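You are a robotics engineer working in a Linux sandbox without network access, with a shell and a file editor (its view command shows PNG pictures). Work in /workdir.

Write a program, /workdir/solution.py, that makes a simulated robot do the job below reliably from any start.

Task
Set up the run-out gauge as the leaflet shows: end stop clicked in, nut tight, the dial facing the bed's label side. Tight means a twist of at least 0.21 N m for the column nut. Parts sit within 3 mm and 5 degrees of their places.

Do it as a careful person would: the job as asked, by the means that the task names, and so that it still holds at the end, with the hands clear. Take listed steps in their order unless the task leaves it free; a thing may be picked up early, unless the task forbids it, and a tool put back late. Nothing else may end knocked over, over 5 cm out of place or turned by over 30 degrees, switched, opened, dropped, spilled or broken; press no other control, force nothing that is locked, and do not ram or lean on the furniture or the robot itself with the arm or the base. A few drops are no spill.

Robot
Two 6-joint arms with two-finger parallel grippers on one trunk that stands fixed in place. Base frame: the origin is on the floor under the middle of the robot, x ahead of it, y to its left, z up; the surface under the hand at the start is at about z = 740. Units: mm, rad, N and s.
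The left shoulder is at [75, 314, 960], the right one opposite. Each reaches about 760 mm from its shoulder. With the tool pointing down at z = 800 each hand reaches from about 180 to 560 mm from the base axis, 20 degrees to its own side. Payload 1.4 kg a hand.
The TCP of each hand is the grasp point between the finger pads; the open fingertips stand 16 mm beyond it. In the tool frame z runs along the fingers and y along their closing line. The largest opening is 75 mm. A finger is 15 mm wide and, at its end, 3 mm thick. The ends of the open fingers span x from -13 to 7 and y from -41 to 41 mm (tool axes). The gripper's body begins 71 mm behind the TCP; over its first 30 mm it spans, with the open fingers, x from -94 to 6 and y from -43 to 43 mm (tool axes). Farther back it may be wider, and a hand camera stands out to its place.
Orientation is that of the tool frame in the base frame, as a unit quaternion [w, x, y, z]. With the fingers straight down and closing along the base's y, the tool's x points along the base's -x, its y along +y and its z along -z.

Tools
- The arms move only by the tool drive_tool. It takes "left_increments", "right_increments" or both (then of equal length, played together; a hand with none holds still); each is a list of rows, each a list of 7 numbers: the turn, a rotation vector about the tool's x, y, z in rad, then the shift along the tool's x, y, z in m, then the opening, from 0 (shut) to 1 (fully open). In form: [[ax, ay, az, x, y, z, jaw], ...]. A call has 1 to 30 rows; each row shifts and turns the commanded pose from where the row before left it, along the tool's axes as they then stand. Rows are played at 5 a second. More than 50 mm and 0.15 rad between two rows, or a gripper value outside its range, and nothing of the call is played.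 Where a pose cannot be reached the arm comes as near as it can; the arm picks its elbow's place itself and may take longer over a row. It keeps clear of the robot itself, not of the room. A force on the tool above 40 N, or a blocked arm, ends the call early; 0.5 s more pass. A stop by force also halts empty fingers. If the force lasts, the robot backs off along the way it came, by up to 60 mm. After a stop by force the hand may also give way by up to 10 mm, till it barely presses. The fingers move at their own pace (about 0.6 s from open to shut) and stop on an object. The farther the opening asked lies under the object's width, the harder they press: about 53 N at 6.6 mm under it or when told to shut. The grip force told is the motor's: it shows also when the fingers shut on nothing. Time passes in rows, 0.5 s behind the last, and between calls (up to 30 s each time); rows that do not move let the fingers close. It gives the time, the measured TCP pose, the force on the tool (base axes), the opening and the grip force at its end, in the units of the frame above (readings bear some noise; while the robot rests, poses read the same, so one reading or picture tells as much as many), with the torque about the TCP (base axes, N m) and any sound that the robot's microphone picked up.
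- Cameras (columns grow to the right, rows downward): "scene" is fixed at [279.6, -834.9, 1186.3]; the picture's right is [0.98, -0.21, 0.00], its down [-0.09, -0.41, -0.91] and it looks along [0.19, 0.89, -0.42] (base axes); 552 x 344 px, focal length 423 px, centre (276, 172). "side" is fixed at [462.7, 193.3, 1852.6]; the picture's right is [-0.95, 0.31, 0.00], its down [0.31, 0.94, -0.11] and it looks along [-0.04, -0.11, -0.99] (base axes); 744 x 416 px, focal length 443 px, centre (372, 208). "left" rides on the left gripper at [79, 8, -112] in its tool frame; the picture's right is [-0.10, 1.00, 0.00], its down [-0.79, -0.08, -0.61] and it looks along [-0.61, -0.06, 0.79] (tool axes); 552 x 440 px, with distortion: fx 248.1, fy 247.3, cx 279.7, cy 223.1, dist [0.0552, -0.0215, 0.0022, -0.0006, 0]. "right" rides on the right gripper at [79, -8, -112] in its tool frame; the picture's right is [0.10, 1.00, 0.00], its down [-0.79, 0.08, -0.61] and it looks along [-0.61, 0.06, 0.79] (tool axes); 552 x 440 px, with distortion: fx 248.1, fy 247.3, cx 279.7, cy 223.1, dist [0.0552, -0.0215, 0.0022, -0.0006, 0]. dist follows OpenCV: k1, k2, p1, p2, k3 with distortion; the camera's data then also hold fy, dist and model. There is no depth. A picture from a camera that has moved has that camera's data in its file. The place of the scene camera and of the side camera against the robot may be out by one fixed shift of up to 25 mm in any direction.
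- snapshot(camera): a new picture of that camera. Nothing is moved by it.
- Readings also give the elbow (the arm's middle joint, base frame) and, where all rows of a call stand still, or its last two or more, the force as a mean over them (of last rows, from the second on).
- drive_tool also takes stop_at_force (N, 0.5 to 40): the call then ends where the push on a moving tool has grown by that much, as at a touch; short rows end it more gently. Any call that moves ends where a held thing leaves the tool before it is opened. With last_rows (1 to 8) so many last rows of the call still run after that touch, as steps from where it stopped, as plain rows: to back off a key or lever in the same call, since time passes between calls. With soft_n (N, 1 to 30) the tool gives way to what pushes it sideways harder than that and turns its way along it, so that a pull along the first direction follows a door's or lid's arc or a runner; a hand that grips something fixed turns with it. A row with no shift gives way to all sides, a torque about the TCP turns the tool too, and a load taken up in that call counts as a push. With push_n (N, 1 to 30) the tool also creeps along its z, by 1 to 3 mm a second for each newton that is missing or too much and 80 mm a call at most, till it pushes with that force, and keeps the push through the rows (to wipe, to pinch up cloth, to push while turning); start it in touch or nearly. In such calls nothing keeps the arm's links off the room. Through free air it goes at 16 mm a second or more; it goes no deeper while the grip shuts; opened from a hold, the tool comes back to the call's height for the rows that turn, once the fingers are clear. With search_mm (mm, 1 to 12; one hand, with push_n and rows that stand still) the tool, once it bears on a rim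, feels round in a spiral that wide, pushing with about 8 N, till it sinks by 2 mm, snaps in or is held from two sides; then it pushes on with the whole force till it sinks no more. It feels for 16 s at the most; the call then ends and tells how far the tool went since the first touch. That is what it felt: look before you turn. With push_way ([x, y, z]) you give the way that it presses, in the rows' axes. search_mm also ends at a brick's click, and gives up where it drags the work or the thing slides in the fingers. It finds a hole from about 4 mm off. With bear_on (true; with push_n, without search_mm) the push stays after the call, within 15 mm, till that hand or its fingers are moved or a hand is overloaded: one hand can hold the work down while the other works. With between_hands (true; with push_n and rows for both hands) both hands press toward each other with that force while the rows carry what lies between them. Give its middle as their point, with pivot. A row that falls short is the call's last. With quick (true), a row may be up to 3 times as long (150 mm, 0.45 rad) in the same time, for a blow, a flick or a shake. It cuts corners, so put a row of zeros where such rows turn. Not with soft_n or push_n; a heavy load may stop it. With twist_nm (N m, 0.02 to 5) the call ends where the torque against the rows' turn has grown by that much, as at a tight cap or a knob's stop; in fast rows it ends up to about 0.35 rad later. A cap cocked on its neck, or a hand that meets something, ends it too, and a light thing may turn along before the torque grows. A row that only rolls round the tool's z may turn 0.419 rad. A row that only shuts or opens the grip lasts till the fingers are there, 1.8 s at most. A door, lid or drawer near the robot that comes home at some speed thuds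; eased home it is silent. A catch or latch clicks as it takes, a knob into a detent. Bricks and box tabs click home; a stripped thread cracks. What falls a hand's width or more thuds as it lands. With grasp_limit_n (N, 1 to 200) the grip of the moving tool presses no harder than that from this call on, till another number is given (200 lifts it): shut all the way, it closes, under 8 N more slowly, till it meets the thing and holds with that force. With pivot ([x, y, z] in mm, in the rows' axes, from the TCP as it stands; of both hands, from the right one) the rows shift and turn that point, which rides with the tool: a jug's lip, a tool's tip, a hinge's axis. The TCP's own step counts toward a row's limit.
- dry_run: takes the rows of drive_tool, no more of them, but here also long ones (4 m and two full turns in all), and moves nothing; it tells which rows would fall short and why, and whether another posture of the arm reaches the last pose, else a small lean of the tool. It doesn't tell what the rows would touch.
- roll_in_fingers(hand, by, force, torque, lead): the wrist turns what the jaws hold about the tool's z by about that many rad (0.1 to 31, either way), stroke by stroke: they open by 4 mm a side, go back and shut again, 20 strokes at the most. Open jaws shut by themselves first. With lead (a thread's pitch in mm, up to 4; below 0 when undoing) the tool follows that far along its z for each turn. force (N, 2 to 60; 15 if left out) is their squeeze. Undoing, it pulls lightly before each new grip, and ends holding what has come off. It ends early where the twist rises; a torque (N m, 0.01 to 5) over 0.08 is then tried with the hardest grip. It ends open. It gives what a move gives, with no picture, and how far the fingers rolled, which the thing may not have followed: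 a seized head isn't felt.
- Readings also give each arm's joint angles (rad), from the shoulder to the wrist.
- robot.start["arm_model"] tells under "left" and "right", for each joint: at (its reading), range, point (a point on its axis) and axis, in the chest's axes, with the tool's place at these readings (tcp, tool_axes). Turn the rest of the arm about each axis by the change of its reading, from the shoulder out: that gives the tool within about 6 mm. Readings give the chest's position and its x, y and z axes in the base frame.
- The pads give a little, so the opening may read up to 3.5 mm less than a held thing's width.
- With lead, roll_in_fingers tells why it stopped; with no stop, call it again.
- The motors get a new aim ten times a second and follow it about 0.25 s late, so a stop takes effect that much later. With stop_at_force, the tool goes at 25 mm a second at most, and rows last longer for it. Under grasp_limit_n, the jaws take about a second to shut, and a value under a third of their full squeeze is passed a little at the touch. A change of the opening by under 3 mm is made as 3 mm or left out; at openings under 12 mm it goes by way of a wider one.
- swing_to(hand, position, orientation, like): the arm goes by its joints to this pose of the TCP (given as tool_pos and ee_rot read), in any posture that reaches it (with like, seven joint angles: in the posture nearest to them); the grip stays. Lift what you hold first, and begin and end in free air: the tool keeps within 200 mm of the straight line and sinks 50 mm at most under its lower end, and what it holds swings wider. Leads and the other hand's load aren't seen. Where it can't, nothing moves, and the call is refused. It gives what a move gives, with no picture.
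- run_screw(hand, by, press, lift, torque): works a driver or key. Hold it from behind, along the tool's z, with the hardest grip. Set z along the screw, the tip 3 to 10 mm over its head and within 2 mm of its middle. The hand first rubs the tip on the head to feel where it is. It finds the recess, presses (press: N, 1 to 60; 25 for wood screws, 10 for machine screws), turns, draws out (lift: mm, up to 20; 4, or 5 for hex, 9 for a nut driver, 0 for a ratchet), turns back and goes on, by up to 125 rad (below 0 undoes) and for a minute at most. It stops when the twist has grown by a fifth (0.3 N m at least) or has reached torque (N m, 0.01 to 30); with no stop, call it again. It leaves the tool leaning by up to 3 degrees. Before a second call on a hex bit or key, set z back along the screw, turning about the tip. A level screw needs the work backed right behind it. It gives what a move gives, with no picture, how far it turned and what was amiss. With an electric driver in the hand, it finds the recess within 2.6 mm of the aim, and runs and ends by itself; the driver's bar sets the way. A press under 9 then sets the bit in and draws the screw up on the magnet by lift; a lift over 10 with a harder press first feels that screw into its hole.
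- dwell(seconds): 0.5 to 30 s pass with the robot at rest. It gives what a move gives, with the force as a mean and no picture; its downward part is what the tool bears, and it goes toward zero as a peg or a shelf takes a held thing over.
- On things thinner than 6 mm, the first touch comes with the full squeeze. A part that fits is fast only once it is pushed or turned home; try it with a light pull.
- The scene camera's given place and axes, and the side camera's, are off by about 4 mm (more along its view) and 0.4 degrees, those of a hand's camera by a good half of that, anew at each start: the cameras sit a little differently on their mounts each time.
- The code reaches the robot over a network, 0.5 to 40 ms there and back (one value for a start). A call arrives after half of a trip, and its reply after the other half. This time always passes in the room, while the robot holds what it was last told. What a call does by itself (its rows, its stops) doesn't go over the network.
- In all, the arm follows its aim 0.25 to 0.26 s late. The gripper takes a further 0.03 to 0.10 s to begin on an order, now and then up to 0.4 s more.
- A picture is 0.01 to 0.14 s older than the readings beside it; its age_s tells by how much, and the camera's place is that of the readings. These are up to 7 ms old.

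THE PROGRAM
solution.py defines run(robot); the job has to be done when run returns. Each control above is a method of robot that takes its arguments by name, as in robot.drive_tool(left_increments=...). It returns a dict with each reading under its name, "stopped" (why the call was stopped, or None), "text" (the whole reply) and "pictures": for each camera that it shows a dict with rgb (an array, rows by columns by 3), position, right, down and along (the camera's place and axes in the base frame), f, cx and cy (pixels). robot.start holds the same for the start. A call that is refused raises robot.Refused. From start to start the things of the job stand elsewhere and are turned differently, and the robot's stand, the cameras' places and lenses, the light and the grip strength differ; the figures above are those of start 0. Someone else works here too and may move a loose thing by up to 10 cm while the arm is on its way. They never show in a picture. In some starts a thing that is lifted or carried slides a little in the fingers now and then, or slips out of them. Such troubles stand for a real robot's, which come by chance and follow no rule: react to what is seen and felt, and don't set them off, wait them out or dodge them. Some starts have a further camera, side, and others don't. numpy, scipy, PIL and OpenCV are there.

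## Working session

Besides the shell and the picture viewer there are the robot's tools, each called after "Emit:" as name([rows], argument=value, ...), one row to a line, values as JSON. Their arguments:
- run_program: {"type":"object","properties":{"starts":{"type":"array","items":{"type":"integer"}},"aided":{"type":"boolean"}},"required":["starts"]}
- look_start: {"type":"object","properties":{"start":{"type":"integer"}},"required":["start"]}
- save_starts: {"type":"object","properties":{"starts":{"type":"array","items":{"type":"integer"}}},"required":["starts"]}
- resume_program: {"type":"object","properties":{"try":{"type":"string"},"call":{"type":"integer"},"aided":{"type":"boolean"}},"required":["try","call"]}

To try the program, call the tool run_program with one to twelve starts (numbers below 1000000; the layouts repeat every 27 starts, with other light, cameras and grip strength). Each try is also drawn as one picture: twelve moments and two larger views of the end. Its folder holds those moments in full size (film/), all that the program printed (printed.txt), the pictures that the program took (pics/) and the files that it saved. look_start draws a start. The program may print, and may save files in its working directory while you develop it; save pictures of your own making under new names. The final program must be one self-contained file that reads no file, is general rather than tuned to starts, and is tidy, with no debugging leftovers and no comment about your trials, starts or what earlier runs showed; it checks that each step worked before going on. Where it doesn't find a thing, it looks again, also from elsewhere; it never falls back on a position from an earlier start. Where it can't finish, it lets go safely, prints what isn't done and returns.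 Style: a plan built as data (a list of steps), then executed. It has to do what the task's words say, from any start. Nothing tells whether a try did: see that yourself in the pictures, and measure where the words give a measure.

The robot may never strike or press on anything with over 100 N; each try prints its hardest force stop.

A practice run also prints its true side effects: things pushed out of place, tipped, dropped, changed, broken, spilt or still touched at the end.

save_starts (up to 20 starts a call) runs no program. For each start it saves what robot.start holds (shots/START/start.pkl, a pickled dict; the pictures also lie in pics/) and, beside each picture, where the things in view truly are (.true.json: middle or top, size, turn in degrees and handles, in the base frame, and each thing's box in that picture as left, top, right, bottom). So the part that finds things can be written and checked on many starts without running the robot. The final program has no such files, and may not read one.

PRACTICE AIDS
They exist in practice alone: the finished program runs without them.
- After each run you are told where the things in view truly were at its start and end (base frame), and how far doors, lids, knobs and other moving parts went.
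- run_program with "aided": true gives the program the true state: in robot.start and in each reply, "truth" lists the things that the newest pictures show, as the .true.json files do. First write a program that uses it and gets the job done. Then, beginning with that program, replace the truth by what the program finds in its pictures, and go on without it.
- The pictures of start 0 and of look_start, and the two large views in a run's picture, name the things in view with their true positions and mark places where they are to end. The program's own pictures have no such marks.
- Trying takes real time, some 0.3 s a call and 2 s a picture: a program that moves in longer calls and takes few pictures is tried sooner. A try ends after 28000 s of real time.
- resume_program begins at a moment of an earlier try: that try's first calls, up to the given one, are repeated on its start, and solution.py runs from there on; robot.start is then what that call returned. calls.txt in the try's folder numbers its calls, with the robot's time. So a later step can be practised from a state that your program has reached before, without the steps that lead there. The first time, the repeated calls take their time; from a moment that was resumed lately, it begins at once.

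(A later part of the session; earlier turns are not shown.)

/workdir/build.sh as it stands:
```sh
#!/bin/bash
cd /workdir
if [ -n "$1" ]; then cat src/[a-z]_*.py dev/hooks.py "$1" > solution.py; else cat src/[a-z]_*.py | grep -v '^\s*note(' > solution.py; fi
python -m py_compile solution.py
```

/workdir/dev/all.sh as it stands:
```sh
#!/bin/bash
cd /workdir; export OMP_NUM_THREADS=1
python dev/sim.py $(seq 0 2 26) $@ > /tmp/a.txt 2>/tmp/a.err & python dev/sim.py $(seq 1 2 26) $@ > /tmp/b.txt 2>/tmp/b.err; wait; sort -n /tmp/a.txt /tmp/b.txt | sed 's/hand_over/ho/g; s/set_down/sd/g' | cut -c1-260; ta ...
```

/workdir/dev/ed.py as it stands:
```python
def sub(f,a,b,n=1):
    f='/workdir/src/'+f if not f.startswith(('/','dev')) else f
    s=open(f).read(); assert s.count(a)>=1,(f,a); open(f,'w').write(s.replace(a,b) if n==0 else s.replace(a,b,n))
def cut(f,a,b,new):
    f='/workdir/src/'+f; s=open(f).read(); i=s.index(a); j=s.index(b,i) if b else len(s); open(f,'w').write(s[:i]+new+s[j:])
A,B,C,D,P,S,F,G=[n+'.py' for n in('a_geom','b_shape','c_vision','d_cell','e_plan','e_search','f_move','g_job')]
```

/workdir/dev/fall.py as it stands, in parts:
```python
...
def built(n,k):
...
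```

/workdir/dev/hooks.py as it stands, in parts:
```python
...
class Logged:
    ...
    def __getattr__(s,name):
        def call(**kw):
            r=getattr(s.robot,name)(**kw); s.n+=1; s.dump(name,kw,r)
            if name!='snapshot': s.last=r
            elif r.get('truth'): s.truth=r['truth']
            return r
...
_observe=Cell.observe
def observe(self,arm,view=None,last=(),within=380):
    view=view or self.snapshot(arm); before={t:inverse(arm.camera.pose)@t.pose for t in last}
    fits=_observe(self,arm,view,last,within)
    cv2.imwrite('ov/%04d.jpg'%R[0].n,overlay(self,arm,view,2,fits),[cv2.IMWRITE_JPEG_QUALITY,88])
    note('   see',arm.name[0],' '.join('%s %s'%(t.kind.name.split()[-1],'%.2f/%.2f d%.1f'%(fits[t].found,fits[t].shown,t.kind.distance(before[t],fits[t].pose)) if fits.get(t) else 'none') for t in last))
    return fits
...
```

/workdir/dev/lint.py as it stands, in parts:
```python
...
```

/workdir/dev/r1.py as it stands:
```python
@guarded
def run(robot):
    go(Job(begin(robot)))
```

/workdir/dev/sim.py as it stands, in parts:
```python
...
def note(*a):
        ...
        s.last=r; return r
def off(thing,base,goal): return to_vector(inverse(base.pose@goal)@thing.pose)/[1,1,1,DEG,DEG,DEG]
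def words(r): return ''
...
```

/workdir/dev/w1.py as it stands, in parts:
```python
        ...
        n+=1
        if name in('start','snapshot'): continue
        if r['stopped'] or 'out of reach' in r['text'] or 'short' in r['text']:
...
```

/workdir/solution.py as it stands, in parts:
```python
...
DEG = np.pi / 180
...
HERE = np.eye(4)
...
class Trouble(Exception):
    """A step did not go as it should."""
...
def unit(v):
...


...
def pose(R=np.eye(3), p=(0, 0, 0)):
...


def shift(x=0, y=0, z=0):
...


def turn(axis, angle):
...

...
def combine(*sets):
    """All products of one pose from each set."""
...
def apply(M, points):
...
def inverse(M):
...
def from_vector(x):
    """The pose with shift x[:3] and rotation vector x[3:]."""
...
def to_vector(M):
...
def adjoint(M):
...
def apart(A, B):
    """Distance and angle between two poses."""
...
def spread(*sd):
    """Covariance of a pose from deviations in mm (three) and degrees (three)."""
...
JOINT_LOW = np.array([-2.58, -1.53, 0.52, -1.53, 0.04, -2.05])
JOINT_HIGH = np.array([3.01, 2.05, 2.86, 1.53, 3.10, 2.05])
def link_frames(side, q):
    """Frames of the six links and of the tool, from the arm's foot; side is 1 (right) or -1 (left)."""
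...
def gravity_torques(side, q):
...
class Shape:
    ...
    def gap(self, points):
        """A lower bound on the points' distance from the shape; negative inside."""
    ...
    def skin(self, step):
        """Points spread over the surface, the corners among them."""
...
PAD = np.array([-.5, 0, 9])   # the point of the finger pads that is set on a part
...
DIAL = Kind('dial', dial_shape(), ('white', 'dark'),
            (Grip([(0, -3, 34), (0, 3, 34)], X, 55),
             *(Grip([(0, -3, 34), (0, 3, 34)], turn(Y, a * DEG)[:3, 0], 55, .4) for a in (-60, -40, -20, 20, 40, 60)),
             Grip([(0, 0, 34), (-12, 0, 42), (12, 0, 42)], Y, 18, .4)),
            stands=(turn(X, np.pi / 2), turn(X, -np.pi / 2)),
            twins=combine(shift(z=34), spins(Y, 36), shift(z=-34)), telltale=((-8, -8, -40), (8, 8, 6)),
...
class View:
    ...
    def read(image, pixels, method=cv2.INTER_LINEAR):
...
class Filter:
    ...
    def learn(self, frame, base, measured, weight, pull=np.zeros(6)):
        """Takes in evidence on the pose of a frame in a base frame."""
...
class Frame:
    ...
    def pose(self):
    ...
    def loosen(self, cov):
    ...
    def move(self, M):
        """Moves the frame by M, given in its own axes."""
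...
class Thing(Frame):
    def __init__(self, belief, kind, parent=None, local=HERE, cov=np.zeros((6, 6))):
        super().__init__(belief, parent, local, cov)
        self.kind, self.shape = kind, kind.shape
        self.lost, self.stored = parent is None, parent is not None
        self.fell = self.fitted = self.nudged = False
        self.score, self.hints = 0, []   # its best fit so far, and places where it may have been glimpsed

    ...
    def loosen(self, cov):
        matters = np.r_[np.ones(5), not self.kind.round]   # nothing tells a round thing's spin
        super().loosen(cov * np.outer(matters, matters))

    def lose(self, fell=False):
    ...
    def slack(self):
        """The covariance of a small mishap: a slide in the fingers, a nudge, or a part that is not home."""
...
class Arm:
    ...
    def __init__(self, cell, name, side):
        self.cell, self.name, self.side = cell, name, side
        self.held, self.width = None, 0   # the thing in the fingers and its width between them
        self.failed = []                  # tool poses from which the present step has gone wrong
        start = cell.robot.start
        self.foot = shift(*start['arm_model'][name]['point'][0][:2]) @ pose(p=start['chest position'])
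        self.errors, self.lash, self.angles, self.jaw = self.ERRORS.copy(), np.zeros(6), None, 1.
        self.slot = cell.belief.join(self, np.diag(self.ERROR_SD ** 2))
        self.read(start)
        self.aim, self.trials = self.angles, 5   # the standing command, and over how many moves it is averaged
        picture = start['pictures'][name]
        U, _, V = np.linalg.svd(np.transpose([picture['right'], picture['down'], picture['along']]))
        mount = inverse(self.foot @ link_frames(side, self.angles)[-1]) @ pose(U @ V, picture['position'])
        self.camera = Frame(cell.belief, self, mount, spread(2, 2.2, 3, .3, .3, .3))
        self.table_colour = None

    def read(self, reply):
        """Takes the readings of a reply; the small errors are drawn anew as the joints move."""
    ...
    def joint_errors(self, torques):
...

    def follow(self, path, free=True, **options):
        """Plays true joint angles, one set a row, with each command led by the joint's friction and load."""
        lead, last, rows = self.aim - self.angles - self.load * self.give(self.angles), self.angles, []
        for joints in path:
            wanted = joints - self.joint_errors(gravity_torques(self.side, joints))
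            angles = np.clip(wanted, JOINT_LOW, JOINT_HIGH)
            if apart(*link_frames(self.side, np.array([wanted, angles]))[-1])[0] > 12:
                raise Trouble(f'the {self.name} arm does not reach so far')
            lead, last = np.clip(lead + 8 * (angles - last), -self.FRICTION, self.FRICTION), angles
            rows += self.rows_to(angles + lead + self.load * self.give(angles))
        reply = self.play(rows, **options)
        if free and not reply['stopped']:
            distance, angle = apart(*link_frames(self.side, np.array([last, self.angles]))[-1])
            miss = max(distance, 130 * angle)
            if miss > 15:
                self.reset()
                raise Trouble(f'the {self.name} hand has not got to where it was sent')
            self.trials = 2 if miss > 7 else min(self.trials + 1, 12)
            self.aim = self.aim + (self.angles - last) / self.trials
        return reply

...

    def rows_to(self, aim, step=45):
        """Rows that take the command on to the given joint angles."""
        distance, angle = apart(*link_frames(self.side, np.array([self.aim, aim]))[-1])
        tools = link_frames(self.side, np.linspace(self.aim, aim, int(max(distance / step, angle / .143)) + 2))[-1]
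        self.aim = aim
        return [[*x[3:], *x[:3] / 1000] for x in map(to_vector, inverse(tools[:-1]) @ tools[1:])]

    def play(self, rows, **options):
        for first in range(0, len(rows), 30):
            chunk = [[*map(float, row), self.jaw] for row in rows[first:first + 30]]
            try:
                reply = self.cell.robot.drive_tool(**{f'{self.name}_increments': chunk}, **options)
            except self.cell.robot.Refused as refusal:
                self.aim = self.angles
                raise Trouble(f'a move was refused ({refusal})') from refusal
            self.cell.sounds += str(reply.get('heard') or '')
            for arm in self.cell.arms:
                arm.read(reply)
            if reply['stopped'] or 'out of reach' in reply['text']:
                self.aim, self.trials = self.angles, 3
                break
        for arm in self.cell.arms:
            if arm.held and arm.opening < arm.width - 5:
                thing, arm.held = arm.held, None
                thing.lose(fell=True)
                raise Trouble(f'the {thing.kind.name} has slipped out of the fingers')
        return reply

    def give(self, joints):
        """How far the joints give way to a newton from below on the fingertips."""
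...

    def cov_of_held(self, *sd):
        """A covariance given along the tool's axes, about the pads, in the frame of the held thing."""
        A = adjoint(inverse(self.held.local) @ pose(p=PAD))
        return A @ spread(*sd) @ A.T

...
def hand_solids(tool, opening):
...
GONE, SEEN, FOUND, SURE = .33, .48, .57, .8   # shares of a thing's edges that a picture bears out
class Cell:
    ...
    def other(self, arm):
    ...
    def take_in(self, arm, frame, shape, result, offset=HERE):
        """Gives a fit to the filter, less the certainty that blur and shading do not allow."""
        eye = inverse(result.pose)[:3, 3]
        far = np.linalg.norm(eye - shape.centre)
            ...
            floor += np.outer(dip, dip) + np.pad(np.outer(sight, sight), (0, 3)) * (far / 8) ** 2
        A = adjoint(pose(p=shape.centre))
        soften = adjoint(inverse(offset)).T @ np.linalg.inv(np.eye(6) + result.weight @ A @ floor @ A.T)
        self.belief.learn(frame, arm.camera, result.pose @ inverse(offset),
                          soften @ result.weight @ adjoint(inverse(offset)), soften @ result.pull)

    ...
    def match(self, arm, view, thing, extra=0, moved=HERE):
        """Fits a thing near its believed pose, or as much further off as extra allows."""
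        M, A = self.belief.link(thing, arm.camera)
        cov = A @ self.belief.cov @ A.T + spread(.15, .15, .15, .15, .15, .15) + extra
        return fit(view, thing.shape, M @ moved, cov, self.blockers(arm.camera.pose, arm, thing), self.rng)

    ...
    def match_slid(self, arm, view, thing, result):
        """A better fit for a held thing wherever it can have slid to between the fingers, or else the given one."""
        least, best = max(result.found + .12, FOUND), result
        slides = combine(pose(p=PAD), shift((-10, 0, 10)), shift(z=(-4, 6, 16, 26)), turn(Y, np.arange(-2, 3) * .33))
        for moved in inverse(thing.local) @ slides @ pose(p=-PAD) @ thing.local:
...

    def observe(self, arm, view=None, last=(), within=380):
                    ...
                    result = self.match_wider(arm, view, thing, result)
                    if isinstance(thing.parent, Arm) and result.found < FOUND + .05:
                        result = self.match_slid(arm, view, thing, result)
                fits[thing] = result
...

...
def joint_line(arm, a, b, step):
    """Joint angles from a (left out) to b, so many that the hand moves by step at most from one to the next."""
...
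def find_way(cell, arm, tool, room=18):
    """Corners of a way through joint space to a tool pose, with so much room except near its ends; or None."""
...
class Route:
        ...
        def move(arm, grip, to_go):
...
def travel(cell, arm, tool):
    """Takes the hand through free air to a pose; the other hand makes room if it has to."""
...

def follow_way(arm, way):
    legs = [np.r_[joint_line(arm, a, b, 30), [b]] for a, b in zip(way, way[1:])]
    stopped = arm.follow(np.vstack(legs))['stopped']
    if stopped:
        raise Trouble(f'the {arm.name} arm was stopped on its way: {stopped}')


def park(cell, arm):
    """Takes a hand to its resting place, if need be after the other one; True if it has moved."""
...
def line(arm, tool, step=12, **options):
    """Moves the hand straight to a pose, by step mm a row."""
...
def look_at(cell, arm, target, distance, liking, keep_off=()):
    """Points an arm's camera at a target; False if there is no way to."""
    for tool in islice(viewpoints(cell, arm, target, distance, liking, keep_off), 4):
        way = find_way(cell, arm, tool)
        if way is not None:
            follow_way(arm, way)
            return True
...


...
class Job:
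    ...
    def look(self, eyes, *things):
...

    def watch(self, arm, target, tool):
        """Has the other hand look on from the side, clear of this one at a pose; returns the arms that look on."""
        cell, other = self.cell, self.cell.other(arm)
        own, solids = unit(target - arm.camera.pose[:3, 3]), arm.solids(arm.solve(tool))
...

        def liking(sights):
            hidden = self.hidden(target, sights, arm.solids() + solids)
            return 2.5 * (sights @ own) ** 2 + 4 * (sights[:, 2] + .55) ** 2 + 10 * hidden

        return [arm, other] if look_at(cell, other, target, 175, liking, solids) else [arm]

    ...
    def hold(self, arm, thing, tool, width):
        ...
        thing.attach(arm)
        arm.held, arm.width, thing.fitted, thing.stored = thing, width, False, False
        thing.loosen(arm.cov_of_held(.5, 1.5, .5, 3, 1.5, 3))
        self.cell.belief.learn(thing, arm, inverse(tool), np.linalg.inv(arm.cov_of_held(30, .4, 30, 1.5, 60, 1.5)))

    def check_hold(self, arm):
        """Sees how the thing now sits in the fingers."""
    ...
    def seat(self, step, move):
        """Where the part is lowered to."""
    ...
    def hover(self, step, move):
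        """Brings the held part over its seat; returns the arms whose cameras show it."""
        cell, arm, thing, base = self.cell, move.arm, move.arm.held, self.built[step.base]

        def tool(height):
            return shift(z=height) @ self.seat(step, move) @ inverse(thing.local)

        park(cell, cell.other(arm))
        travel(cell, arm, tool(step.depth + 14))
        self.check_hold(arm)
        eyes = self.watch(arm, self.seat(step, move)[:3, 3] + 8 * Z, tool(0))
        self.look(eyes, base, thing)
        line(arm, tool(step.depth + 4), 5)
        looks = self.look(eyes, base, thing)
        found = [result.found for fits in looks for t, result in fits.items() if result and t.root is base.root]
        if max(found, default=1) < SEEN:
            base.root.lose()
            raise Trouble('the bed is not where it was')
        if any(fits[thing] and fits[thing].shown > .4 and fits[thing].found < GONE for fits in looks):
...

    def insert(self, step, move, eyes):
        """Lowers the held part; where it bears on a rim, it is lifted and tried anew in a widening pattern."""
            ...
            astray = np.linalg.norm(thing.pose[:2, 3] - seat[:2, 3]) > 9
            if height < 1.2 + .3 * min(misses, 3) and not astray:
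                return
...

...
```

View /workdir/v/t.png

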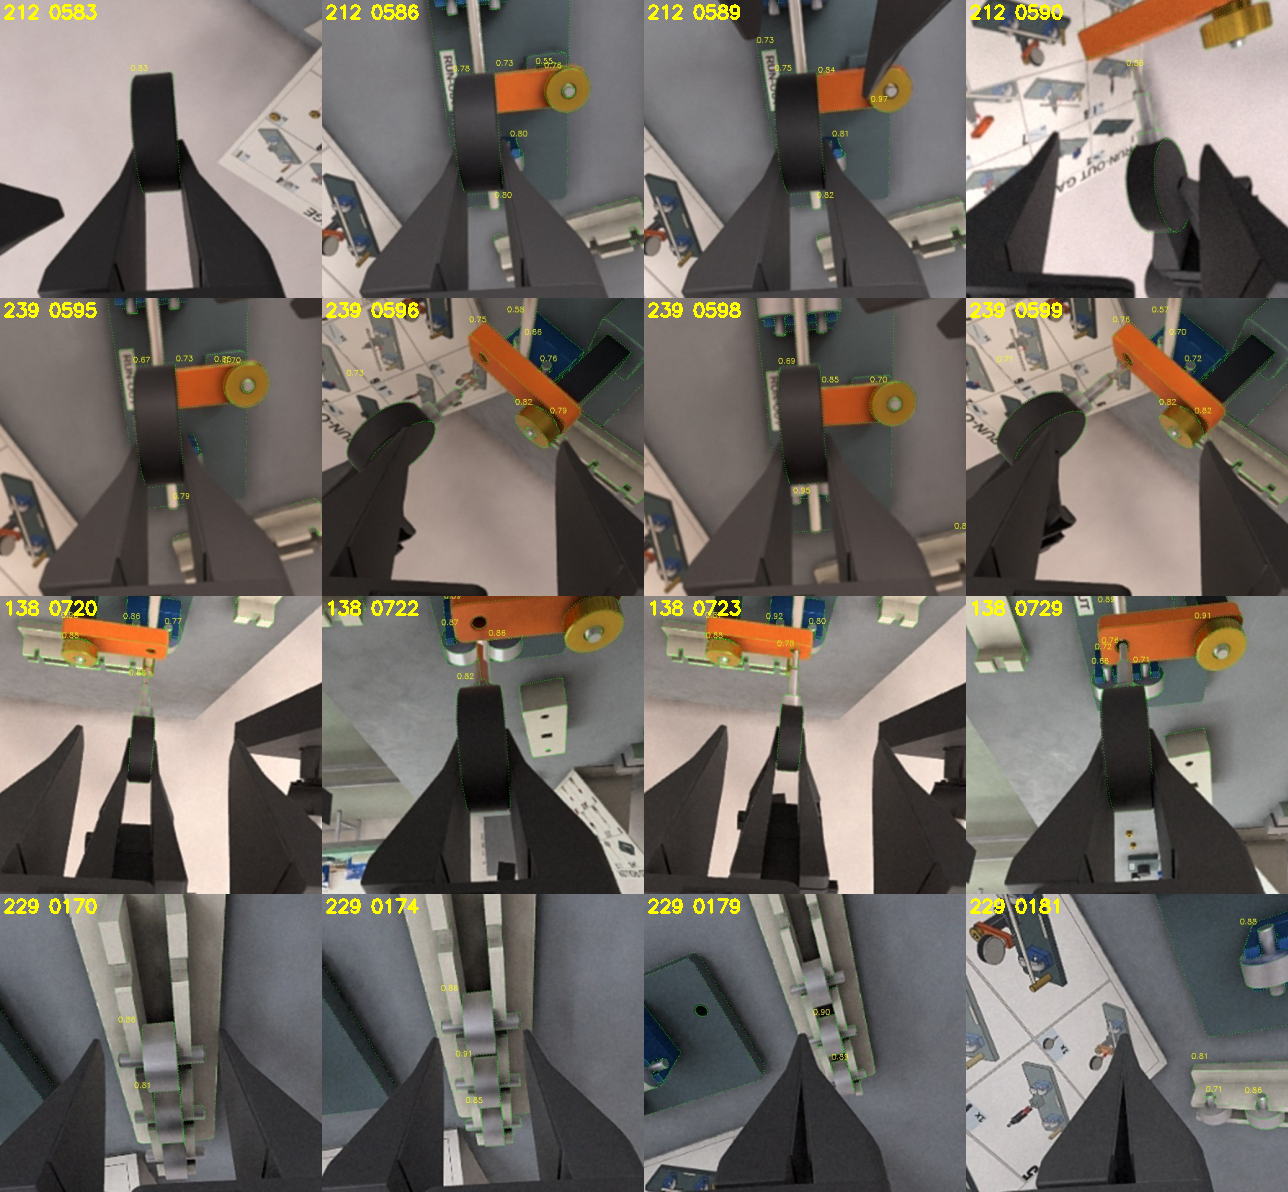

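```bash
cd /workdir
grep -n "^DIAL = " -B3 -A10 src/b_shape.py; grep -n "def distance" -A6 src/b_shape.py; grep -n "def admits" -A14 src/b_shape.py; grep -n "self.watch(" src/g_job.py
```

```text
340-NUT = Kind('column nut', Shape().rod(27.8, 3.8, 13.8).rod(18, .7, 5).bore(8.2, .7, 13.8, 4.1), ('brass',),
341-           (Grip(heights(12), X, 28), Grip(heights(5.5), X, 28, 2), Grip([(9, 0, 7.2)], Z, 13, 3)),
342-           spins(Z, 24), falls=(ALONG_X, UPSIDE_DOWN))
343:DIAL = Kind('dial', dial_shape(), ('white', 'dark'),
344-            (Grip([(0, -3, 34), (0, 3, 34)], X, 55),
345-             *(Grip([(0, -3, 34), (0, 3, 34)], turn(Y, a * DEG)[:3, 0], 55, .4) for a in (-60, -40, -20, 20, 40, 60)),
346-             Grip([(0, 0, 34), (-12, 0, 42), (12, 0, 42)], Y, 18, .4)),
347-            stands=(turn(X, np.pi / 2), turn(X, -np.pi / 2)),
348-            twins=combine(shift(z=34), spins(Y, 36), shift(z=-34)), telltale=((-8, -8, -40), (8, 8, 6)),
349-            marks=(('white', box((-9, 0, 9), [-9.5], (25, 34, 43))), ('dark', box((-9, 0, 9), [9.5], (25, 34, 43)))),
350-            weight=1)
351-
295:    def distance(self, A, B):
296-        """How far the corners of the part's box lie apart at two poses, symmetry allowed for."""
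297-        corners = np.array(box(*zip(self.shape.low, self.shape.high)))
298-        return np.linalg.norm(apply(A @ self.symmetry, corners) - apply(B, corners), axis=-1).max(-1).min()
299-
300-    def middle(self, M):
301-        return (M @ [*self.shape.centre, 1])[..., :3]
290:    def admits(self, tool, width):
291-        """Whether a hand at this pose clears the part when open, and meets it only with the pads when shut."""
292-        return all(self.shape.gap(apply(tool, hand_balls(opening)[:, :3])).min() > least
293-                   for opening, least in ((opening_for(width), 2.5), (width, -.8)))
294-
295-    def distance(self, A, B):
296-        """How far the corners of the part's box lie apart at two poses, symmetry allowed for."""
297-        corners = np.array(box(*zip(self.shape.low, self.shape.high)))
298-        return np.linalg.norm(apply(A @ self.symmetry, corners) - apply(B, corners), axis=-1).max(-1).min()
299-
300-    def middle(self, M):
301-        return (M @ [*self.shape.centre, 1])[..., :3]
302-
303-    def resting(self, M):
304-        """The orientation M, lowered on to the table."""
335:        eyes = self.watch(arm, self.seat(step, move)[:3, 3] + 8 * Z, tool(0))
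480:        eyes = self.watch(arm, dial_arm.middle, arm.pose)
499:        eyes = self.watch(arm, self.built['end stop'].middle, arm.pose)
```

```bash
cd /workdir && python - <<'E'
import sys; sys.path.insert(0,'dev')
from ed import *
sub(B,"""            weight=1)
""","""            weight=1)


def hidden_turn(shape, M):
    \"\"\"The twist that a camera cannot tell on a shape at M in its frame: that of the dial's case, seen edge-on.\"\"\"
    edge_on = np.exp(-(unit(inverse(M)[:3, 3])[1] / .25) ** 2)
    return (shape is DIAL.shape) * edge_on * adjoint(shift(z=34))[:, 4]
""") if open('src/'+B).read().count("            weight=1)\n")==1 else 1/0
sub(D,'''        A = adjoint(pose(p=shape.centre))
        soften = adjoint(inverse(offset)).T @ np.linalg.inv(np.eye(6) + result.weight @ A @ floor @ A.T)
''','''        A, hidden = adjoint(pose(p=shape.centre)), hidden_turn(shape, result.pose)
        floor = A @ floor @ A.T + np.outer(hidden, hidden)
        soften = adjoint(inverse(offset)).T @ np.linalg.inv(np.eye(6) + result.weight @ floor)
''')
sub(D,'''        cov = A @ self.belief.cov @ A.T + spread(.15, .15, .15, .15, .15, .15) + extra
''','''        seen = np.eye(6) - np.outer(hidden_turn(thing.shape, M @ moved), np.r_[0, 0, 0, Y])
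        cov = seen @ (A @ self.belief.cov @ A.T + extra) @ seen.T + spread(.15, .15, .15, .15, .15, .15)
''')
cut(D,"        least, best = max(result.found + .12, FOUND), result\n","    def observe(",'''        holder, least, best = thing.parent, max(result.found + .12, FOUND), None
        slides = combine(pose(p=PAD), shift((-10, 0, 10)), shift(z=(-4, 6, 16, 26)), turn(Y, np.arange(-2, 3) * .33))
        for local in slides @ pose(p=-PAD) @ holder.grip:
            A = adjoint(inverse(local) @ thing.local)
            trial = self.match(arm, view, thing, A @ thing.slack() @ A.T, inverse(thing.local) @ local)
            if trial and trial.shown > max(.6 * result.shown, .3):
                worth = trial.found - thing.kind.distance(holder.grip, local) / 600
                if worth > least and holder.pinches(thing.shape, arm.camera.pose @ trial.pose):
                    least, best = worth, arm.camera.pose @ trial.pose
        if best is not None:
            note('slid in the fingers', thing.kind.distance(thing.pose, best), result.found, least)
            thing.move(from_vector(to_vector(inverse(thing.pose) @ best) * thing.matters))
            result = self.match(arm, view, thing)
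            thing.loosen(thing.slack() + spread(.5, .5, .5, 1, 1, 1))
        return result

''')
sub(D,'''                    if isinstance(thing.parent, Arm) and result.found < FOUND + .05:
''','''                    telling = hidden_turn(thing.shape, result.pose)[4] < .5
                    if isinstance(thing.parent, Arm) and telling and result.found < FOUND + .05:
''')
sub(D,'''        matters = np.r_[np.ones(5), not self.kind.round]   # nothing tells a round thing's spin
        super().loosen(cov * np.outer(matters, matters))
''','''        super().loosen(cov * np.outer(self.matters, self.matters))
''')
sub(D,'''        self.kind, self.shape = kind, kind.shape
''','''        self.kind, self.shape = kind, kind.shape
        self.matters = np.r_[np.ones(5), not kind.round]   # nothing tells a round thing's spin
''')
sub(D,'''        self.held, self.width = None, 0   # the thing in the fingers and its width between them
''','''        self.held, self.width = None, 0   # the thing in the fingers and its width between them
        self.grip = HERE                  # its pose in the tool frame when it was taken
''')
sub(D,'''    def cov_of_held(self, *sd):
''','''    def pinches(self, shape, M):
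        """Whether both fingers would touch a shape at a pose."""
        return all(shape.gap(apply(inverse(M) @ at, finger.skin(5))).min() < 5
                   for finger, at in hand_solids(self.pose, self.opening)[:2])

    def cov_of_held(self, *sd):
''')
sub(G,'''        arm.held, arm.width, thing.fitted, thing.stored = thing, width, False, False
''','''        arm.held, arm.width, arm.grip = thing, width, inverse(tool)
        thing.fitted = thing.stored = False
''')
sub(G,"learn(thing, arm, inverse(tool), np","learn(thing, arm, arm.grip, np")
cut(D,'''        lead, last, rows = self.aim - self.angles''',"            lead, last = np.clip(lead",'''        wanted = self.as_read(path)
        allowed = np.clip(wanted, JOINT_LOW, JOINT_HIGH)
        if max(map(apart, *link_frames(self.side, np.array([wanted, allowed]))[-1]))[0] > 12:
            raise Trouble(f'the {self.name} arm does not reach so far')
        lead, last, rows = self.aim - self.angles - self.load * self.give(self.angles), self.angles, []
        for angles in allowed:
''')
sub(D,'''    def follow(self, path''','''    def as_read(self, path):
        """What the motors read along a path of true joint angles."""
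        return np.array([joints - self.joint_errors(gravity_torques(self.side, joints)) for joints in path])

    def may_follow(self, path):
        """Asks the robot, which keeps well clear of itself, whether it would let the arm go along a path."""
        some = np.unique(np.linspace(0, len(path) - 1, 30).round().astype(int))
        rows = [[*row, self.jaw] for row in self.rows_through(np.r_[[self.aim], self.as_read(path[some])])]
        with suppress(self.cell.robot.Refused):
            return 'would meet' not in self.cell.robot.dry_run(**{f'{self.name}_increments': rows})['text']
        return True

    def follow(self, path''')
cut(D,"    def rows_to(self, aim, step=45):","    def play(",'''    def rows_through(self, path):
        tools = link_frames(self.side, path)[-1]
        return [[*map(float, np.r_[x[3:], x[:3] / 1000])] for x in map(to_vector, inverse(tools[:-1]) @ tools[1:])]

    def rows_to(self, aim, step=45):
        """Rows that take the command on to the given joint angles."""
        distance, angle = apart(*link_frames(self.side, np.array([self.aim, aim]))[-1])
        path, self.aim = np.linspace(self.aim, aim, int(max(distance / step, angle / .143)) + 2), aim
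        return self.rows_through(path)

''')
cut(F,"def follow_way(arm, way):","    if stopped:",'''def joint_path(arm, way):
    return np.vstack([np.r_[joint_line(arm, a, b, 30), [b]] for a, b in zip(way, way[1:])])


def follow_way(arm, way):
    stopped = arm.follow(joint_path(arm, way))['stopped']
''')
sub(F,'''liking, keep_off), 4):
        way = find_way(cell, arm, tool)
        if way is not None:
''','''liking, keep_off), 8):
        way = find_way(cell, arm, tool)
        if way is not None and arm.may_follow(joint_path(arm, way)):
''')
sub(G,'''    def watch(self, arm, target, tool):
        """Has the other hand look on from the side, clear of this one at a pose; returns the arms that look on."""
''','''    def watch(self, arm, target, tool, along=np.zeros(3)):
        """Has the other hand look on from the side or along a line, clear of this one; returns the arms that look."""
''')
sub(G,'''            return 2.5 * (sights @ own) ** 2 + 4 * (sights[:, 2] + .55) ** 2 + 10 * hidden
''','''            aligned = np.minimum(np.abs(sights @ along), .6)
            return 2.5 * (sights @ own) ** 2 + 4 * (sights[:, 2] + .55) ** 2 + 10 * hidden - 4 * aligned
''')
cut(G,"        def tool(height):\n            return shift(z=height) @ self.seat","        found = [result.found for fits in looks",'''        def tool(height):
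            if apart(planned, thing.local)[1] > 12 * DEG:
                raise Trouble(f'the {thing.kind.name} has turned in the fingers')
            return shift(z=height) @ self.seat(step, move) @ inverse(thing.local)

        park(cell, cell.other(arm))
        travel(cell, arm, tool(step.depth + 14))
        self.check_hold(arm)
        unseen = thing.pose[:3, :3] @ hidden_turn(thing.shape, inverse(arm.camera.pose) @ thing.pose)[3:]
        eyes = self.watch(arm, self.seat(step, move)[:3, 3] + 8 * Z, tool(0), unseen)
        self.look(eyes, base, thing)
        line(arm, tool(step.depth + 4), 5)
        looks = self.look(eyes, base, thing)
''')
sub(G,'''        cell, arm, thing, base = self.cell, move.arm, move.arm.held, self.built[step.base]

        def tool(height)''','''        cell, arm, thing, base = self.cell, move.arm, move.arm.held, self.built[step.base]
        planned = thing.local

        def tool(height)''')
sub(G,"if height < 1.2 + .3 * min(misses, 3) and not astray:","if height < min(1.2 + .3 * misses, max(2.1, step.depth / 6)) and not astray:")
sub('dev/sim.py',"def off(thing,base,goal)","Sim.dry_run=lambda s,**kw:{'text':''}\ndef off(thing,base,goal)")
sub('dev/hooks.py',"            if name!='snapshot': s.last=r\n","            if name=='dry_run':\n                if 'short' in r['text']: note('dry',r['text'][:160])\n            elif name!='snapshot': s.last=r\n")
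sub('dev/w1.py',"if name in('start','snapshot')","if name in('start','snapshot','dry_run')")
E
./build.sh && python dev/lint.py; awk 'length>120' solution.py; cp /tmp/final_034.py solution.py; timeout 560 dev/all.sh -p -t 2>&1 | awk '{ if ($2=="ok") printf "%s ", $1; else print "\n" substr($0,1,300)}'
```

```text
def survey
in survey {'step'}
def click_in
def tighten
def check
in check {'step'}
0 1 2 3 4 5 6 7 8 9 10 11 12 13 14 15 16 17 18 19 20 21 22 23 24 25 26 
```

```bash
cd /workdir
./build.sh dev/r1.py
```

```text
(no output)
```

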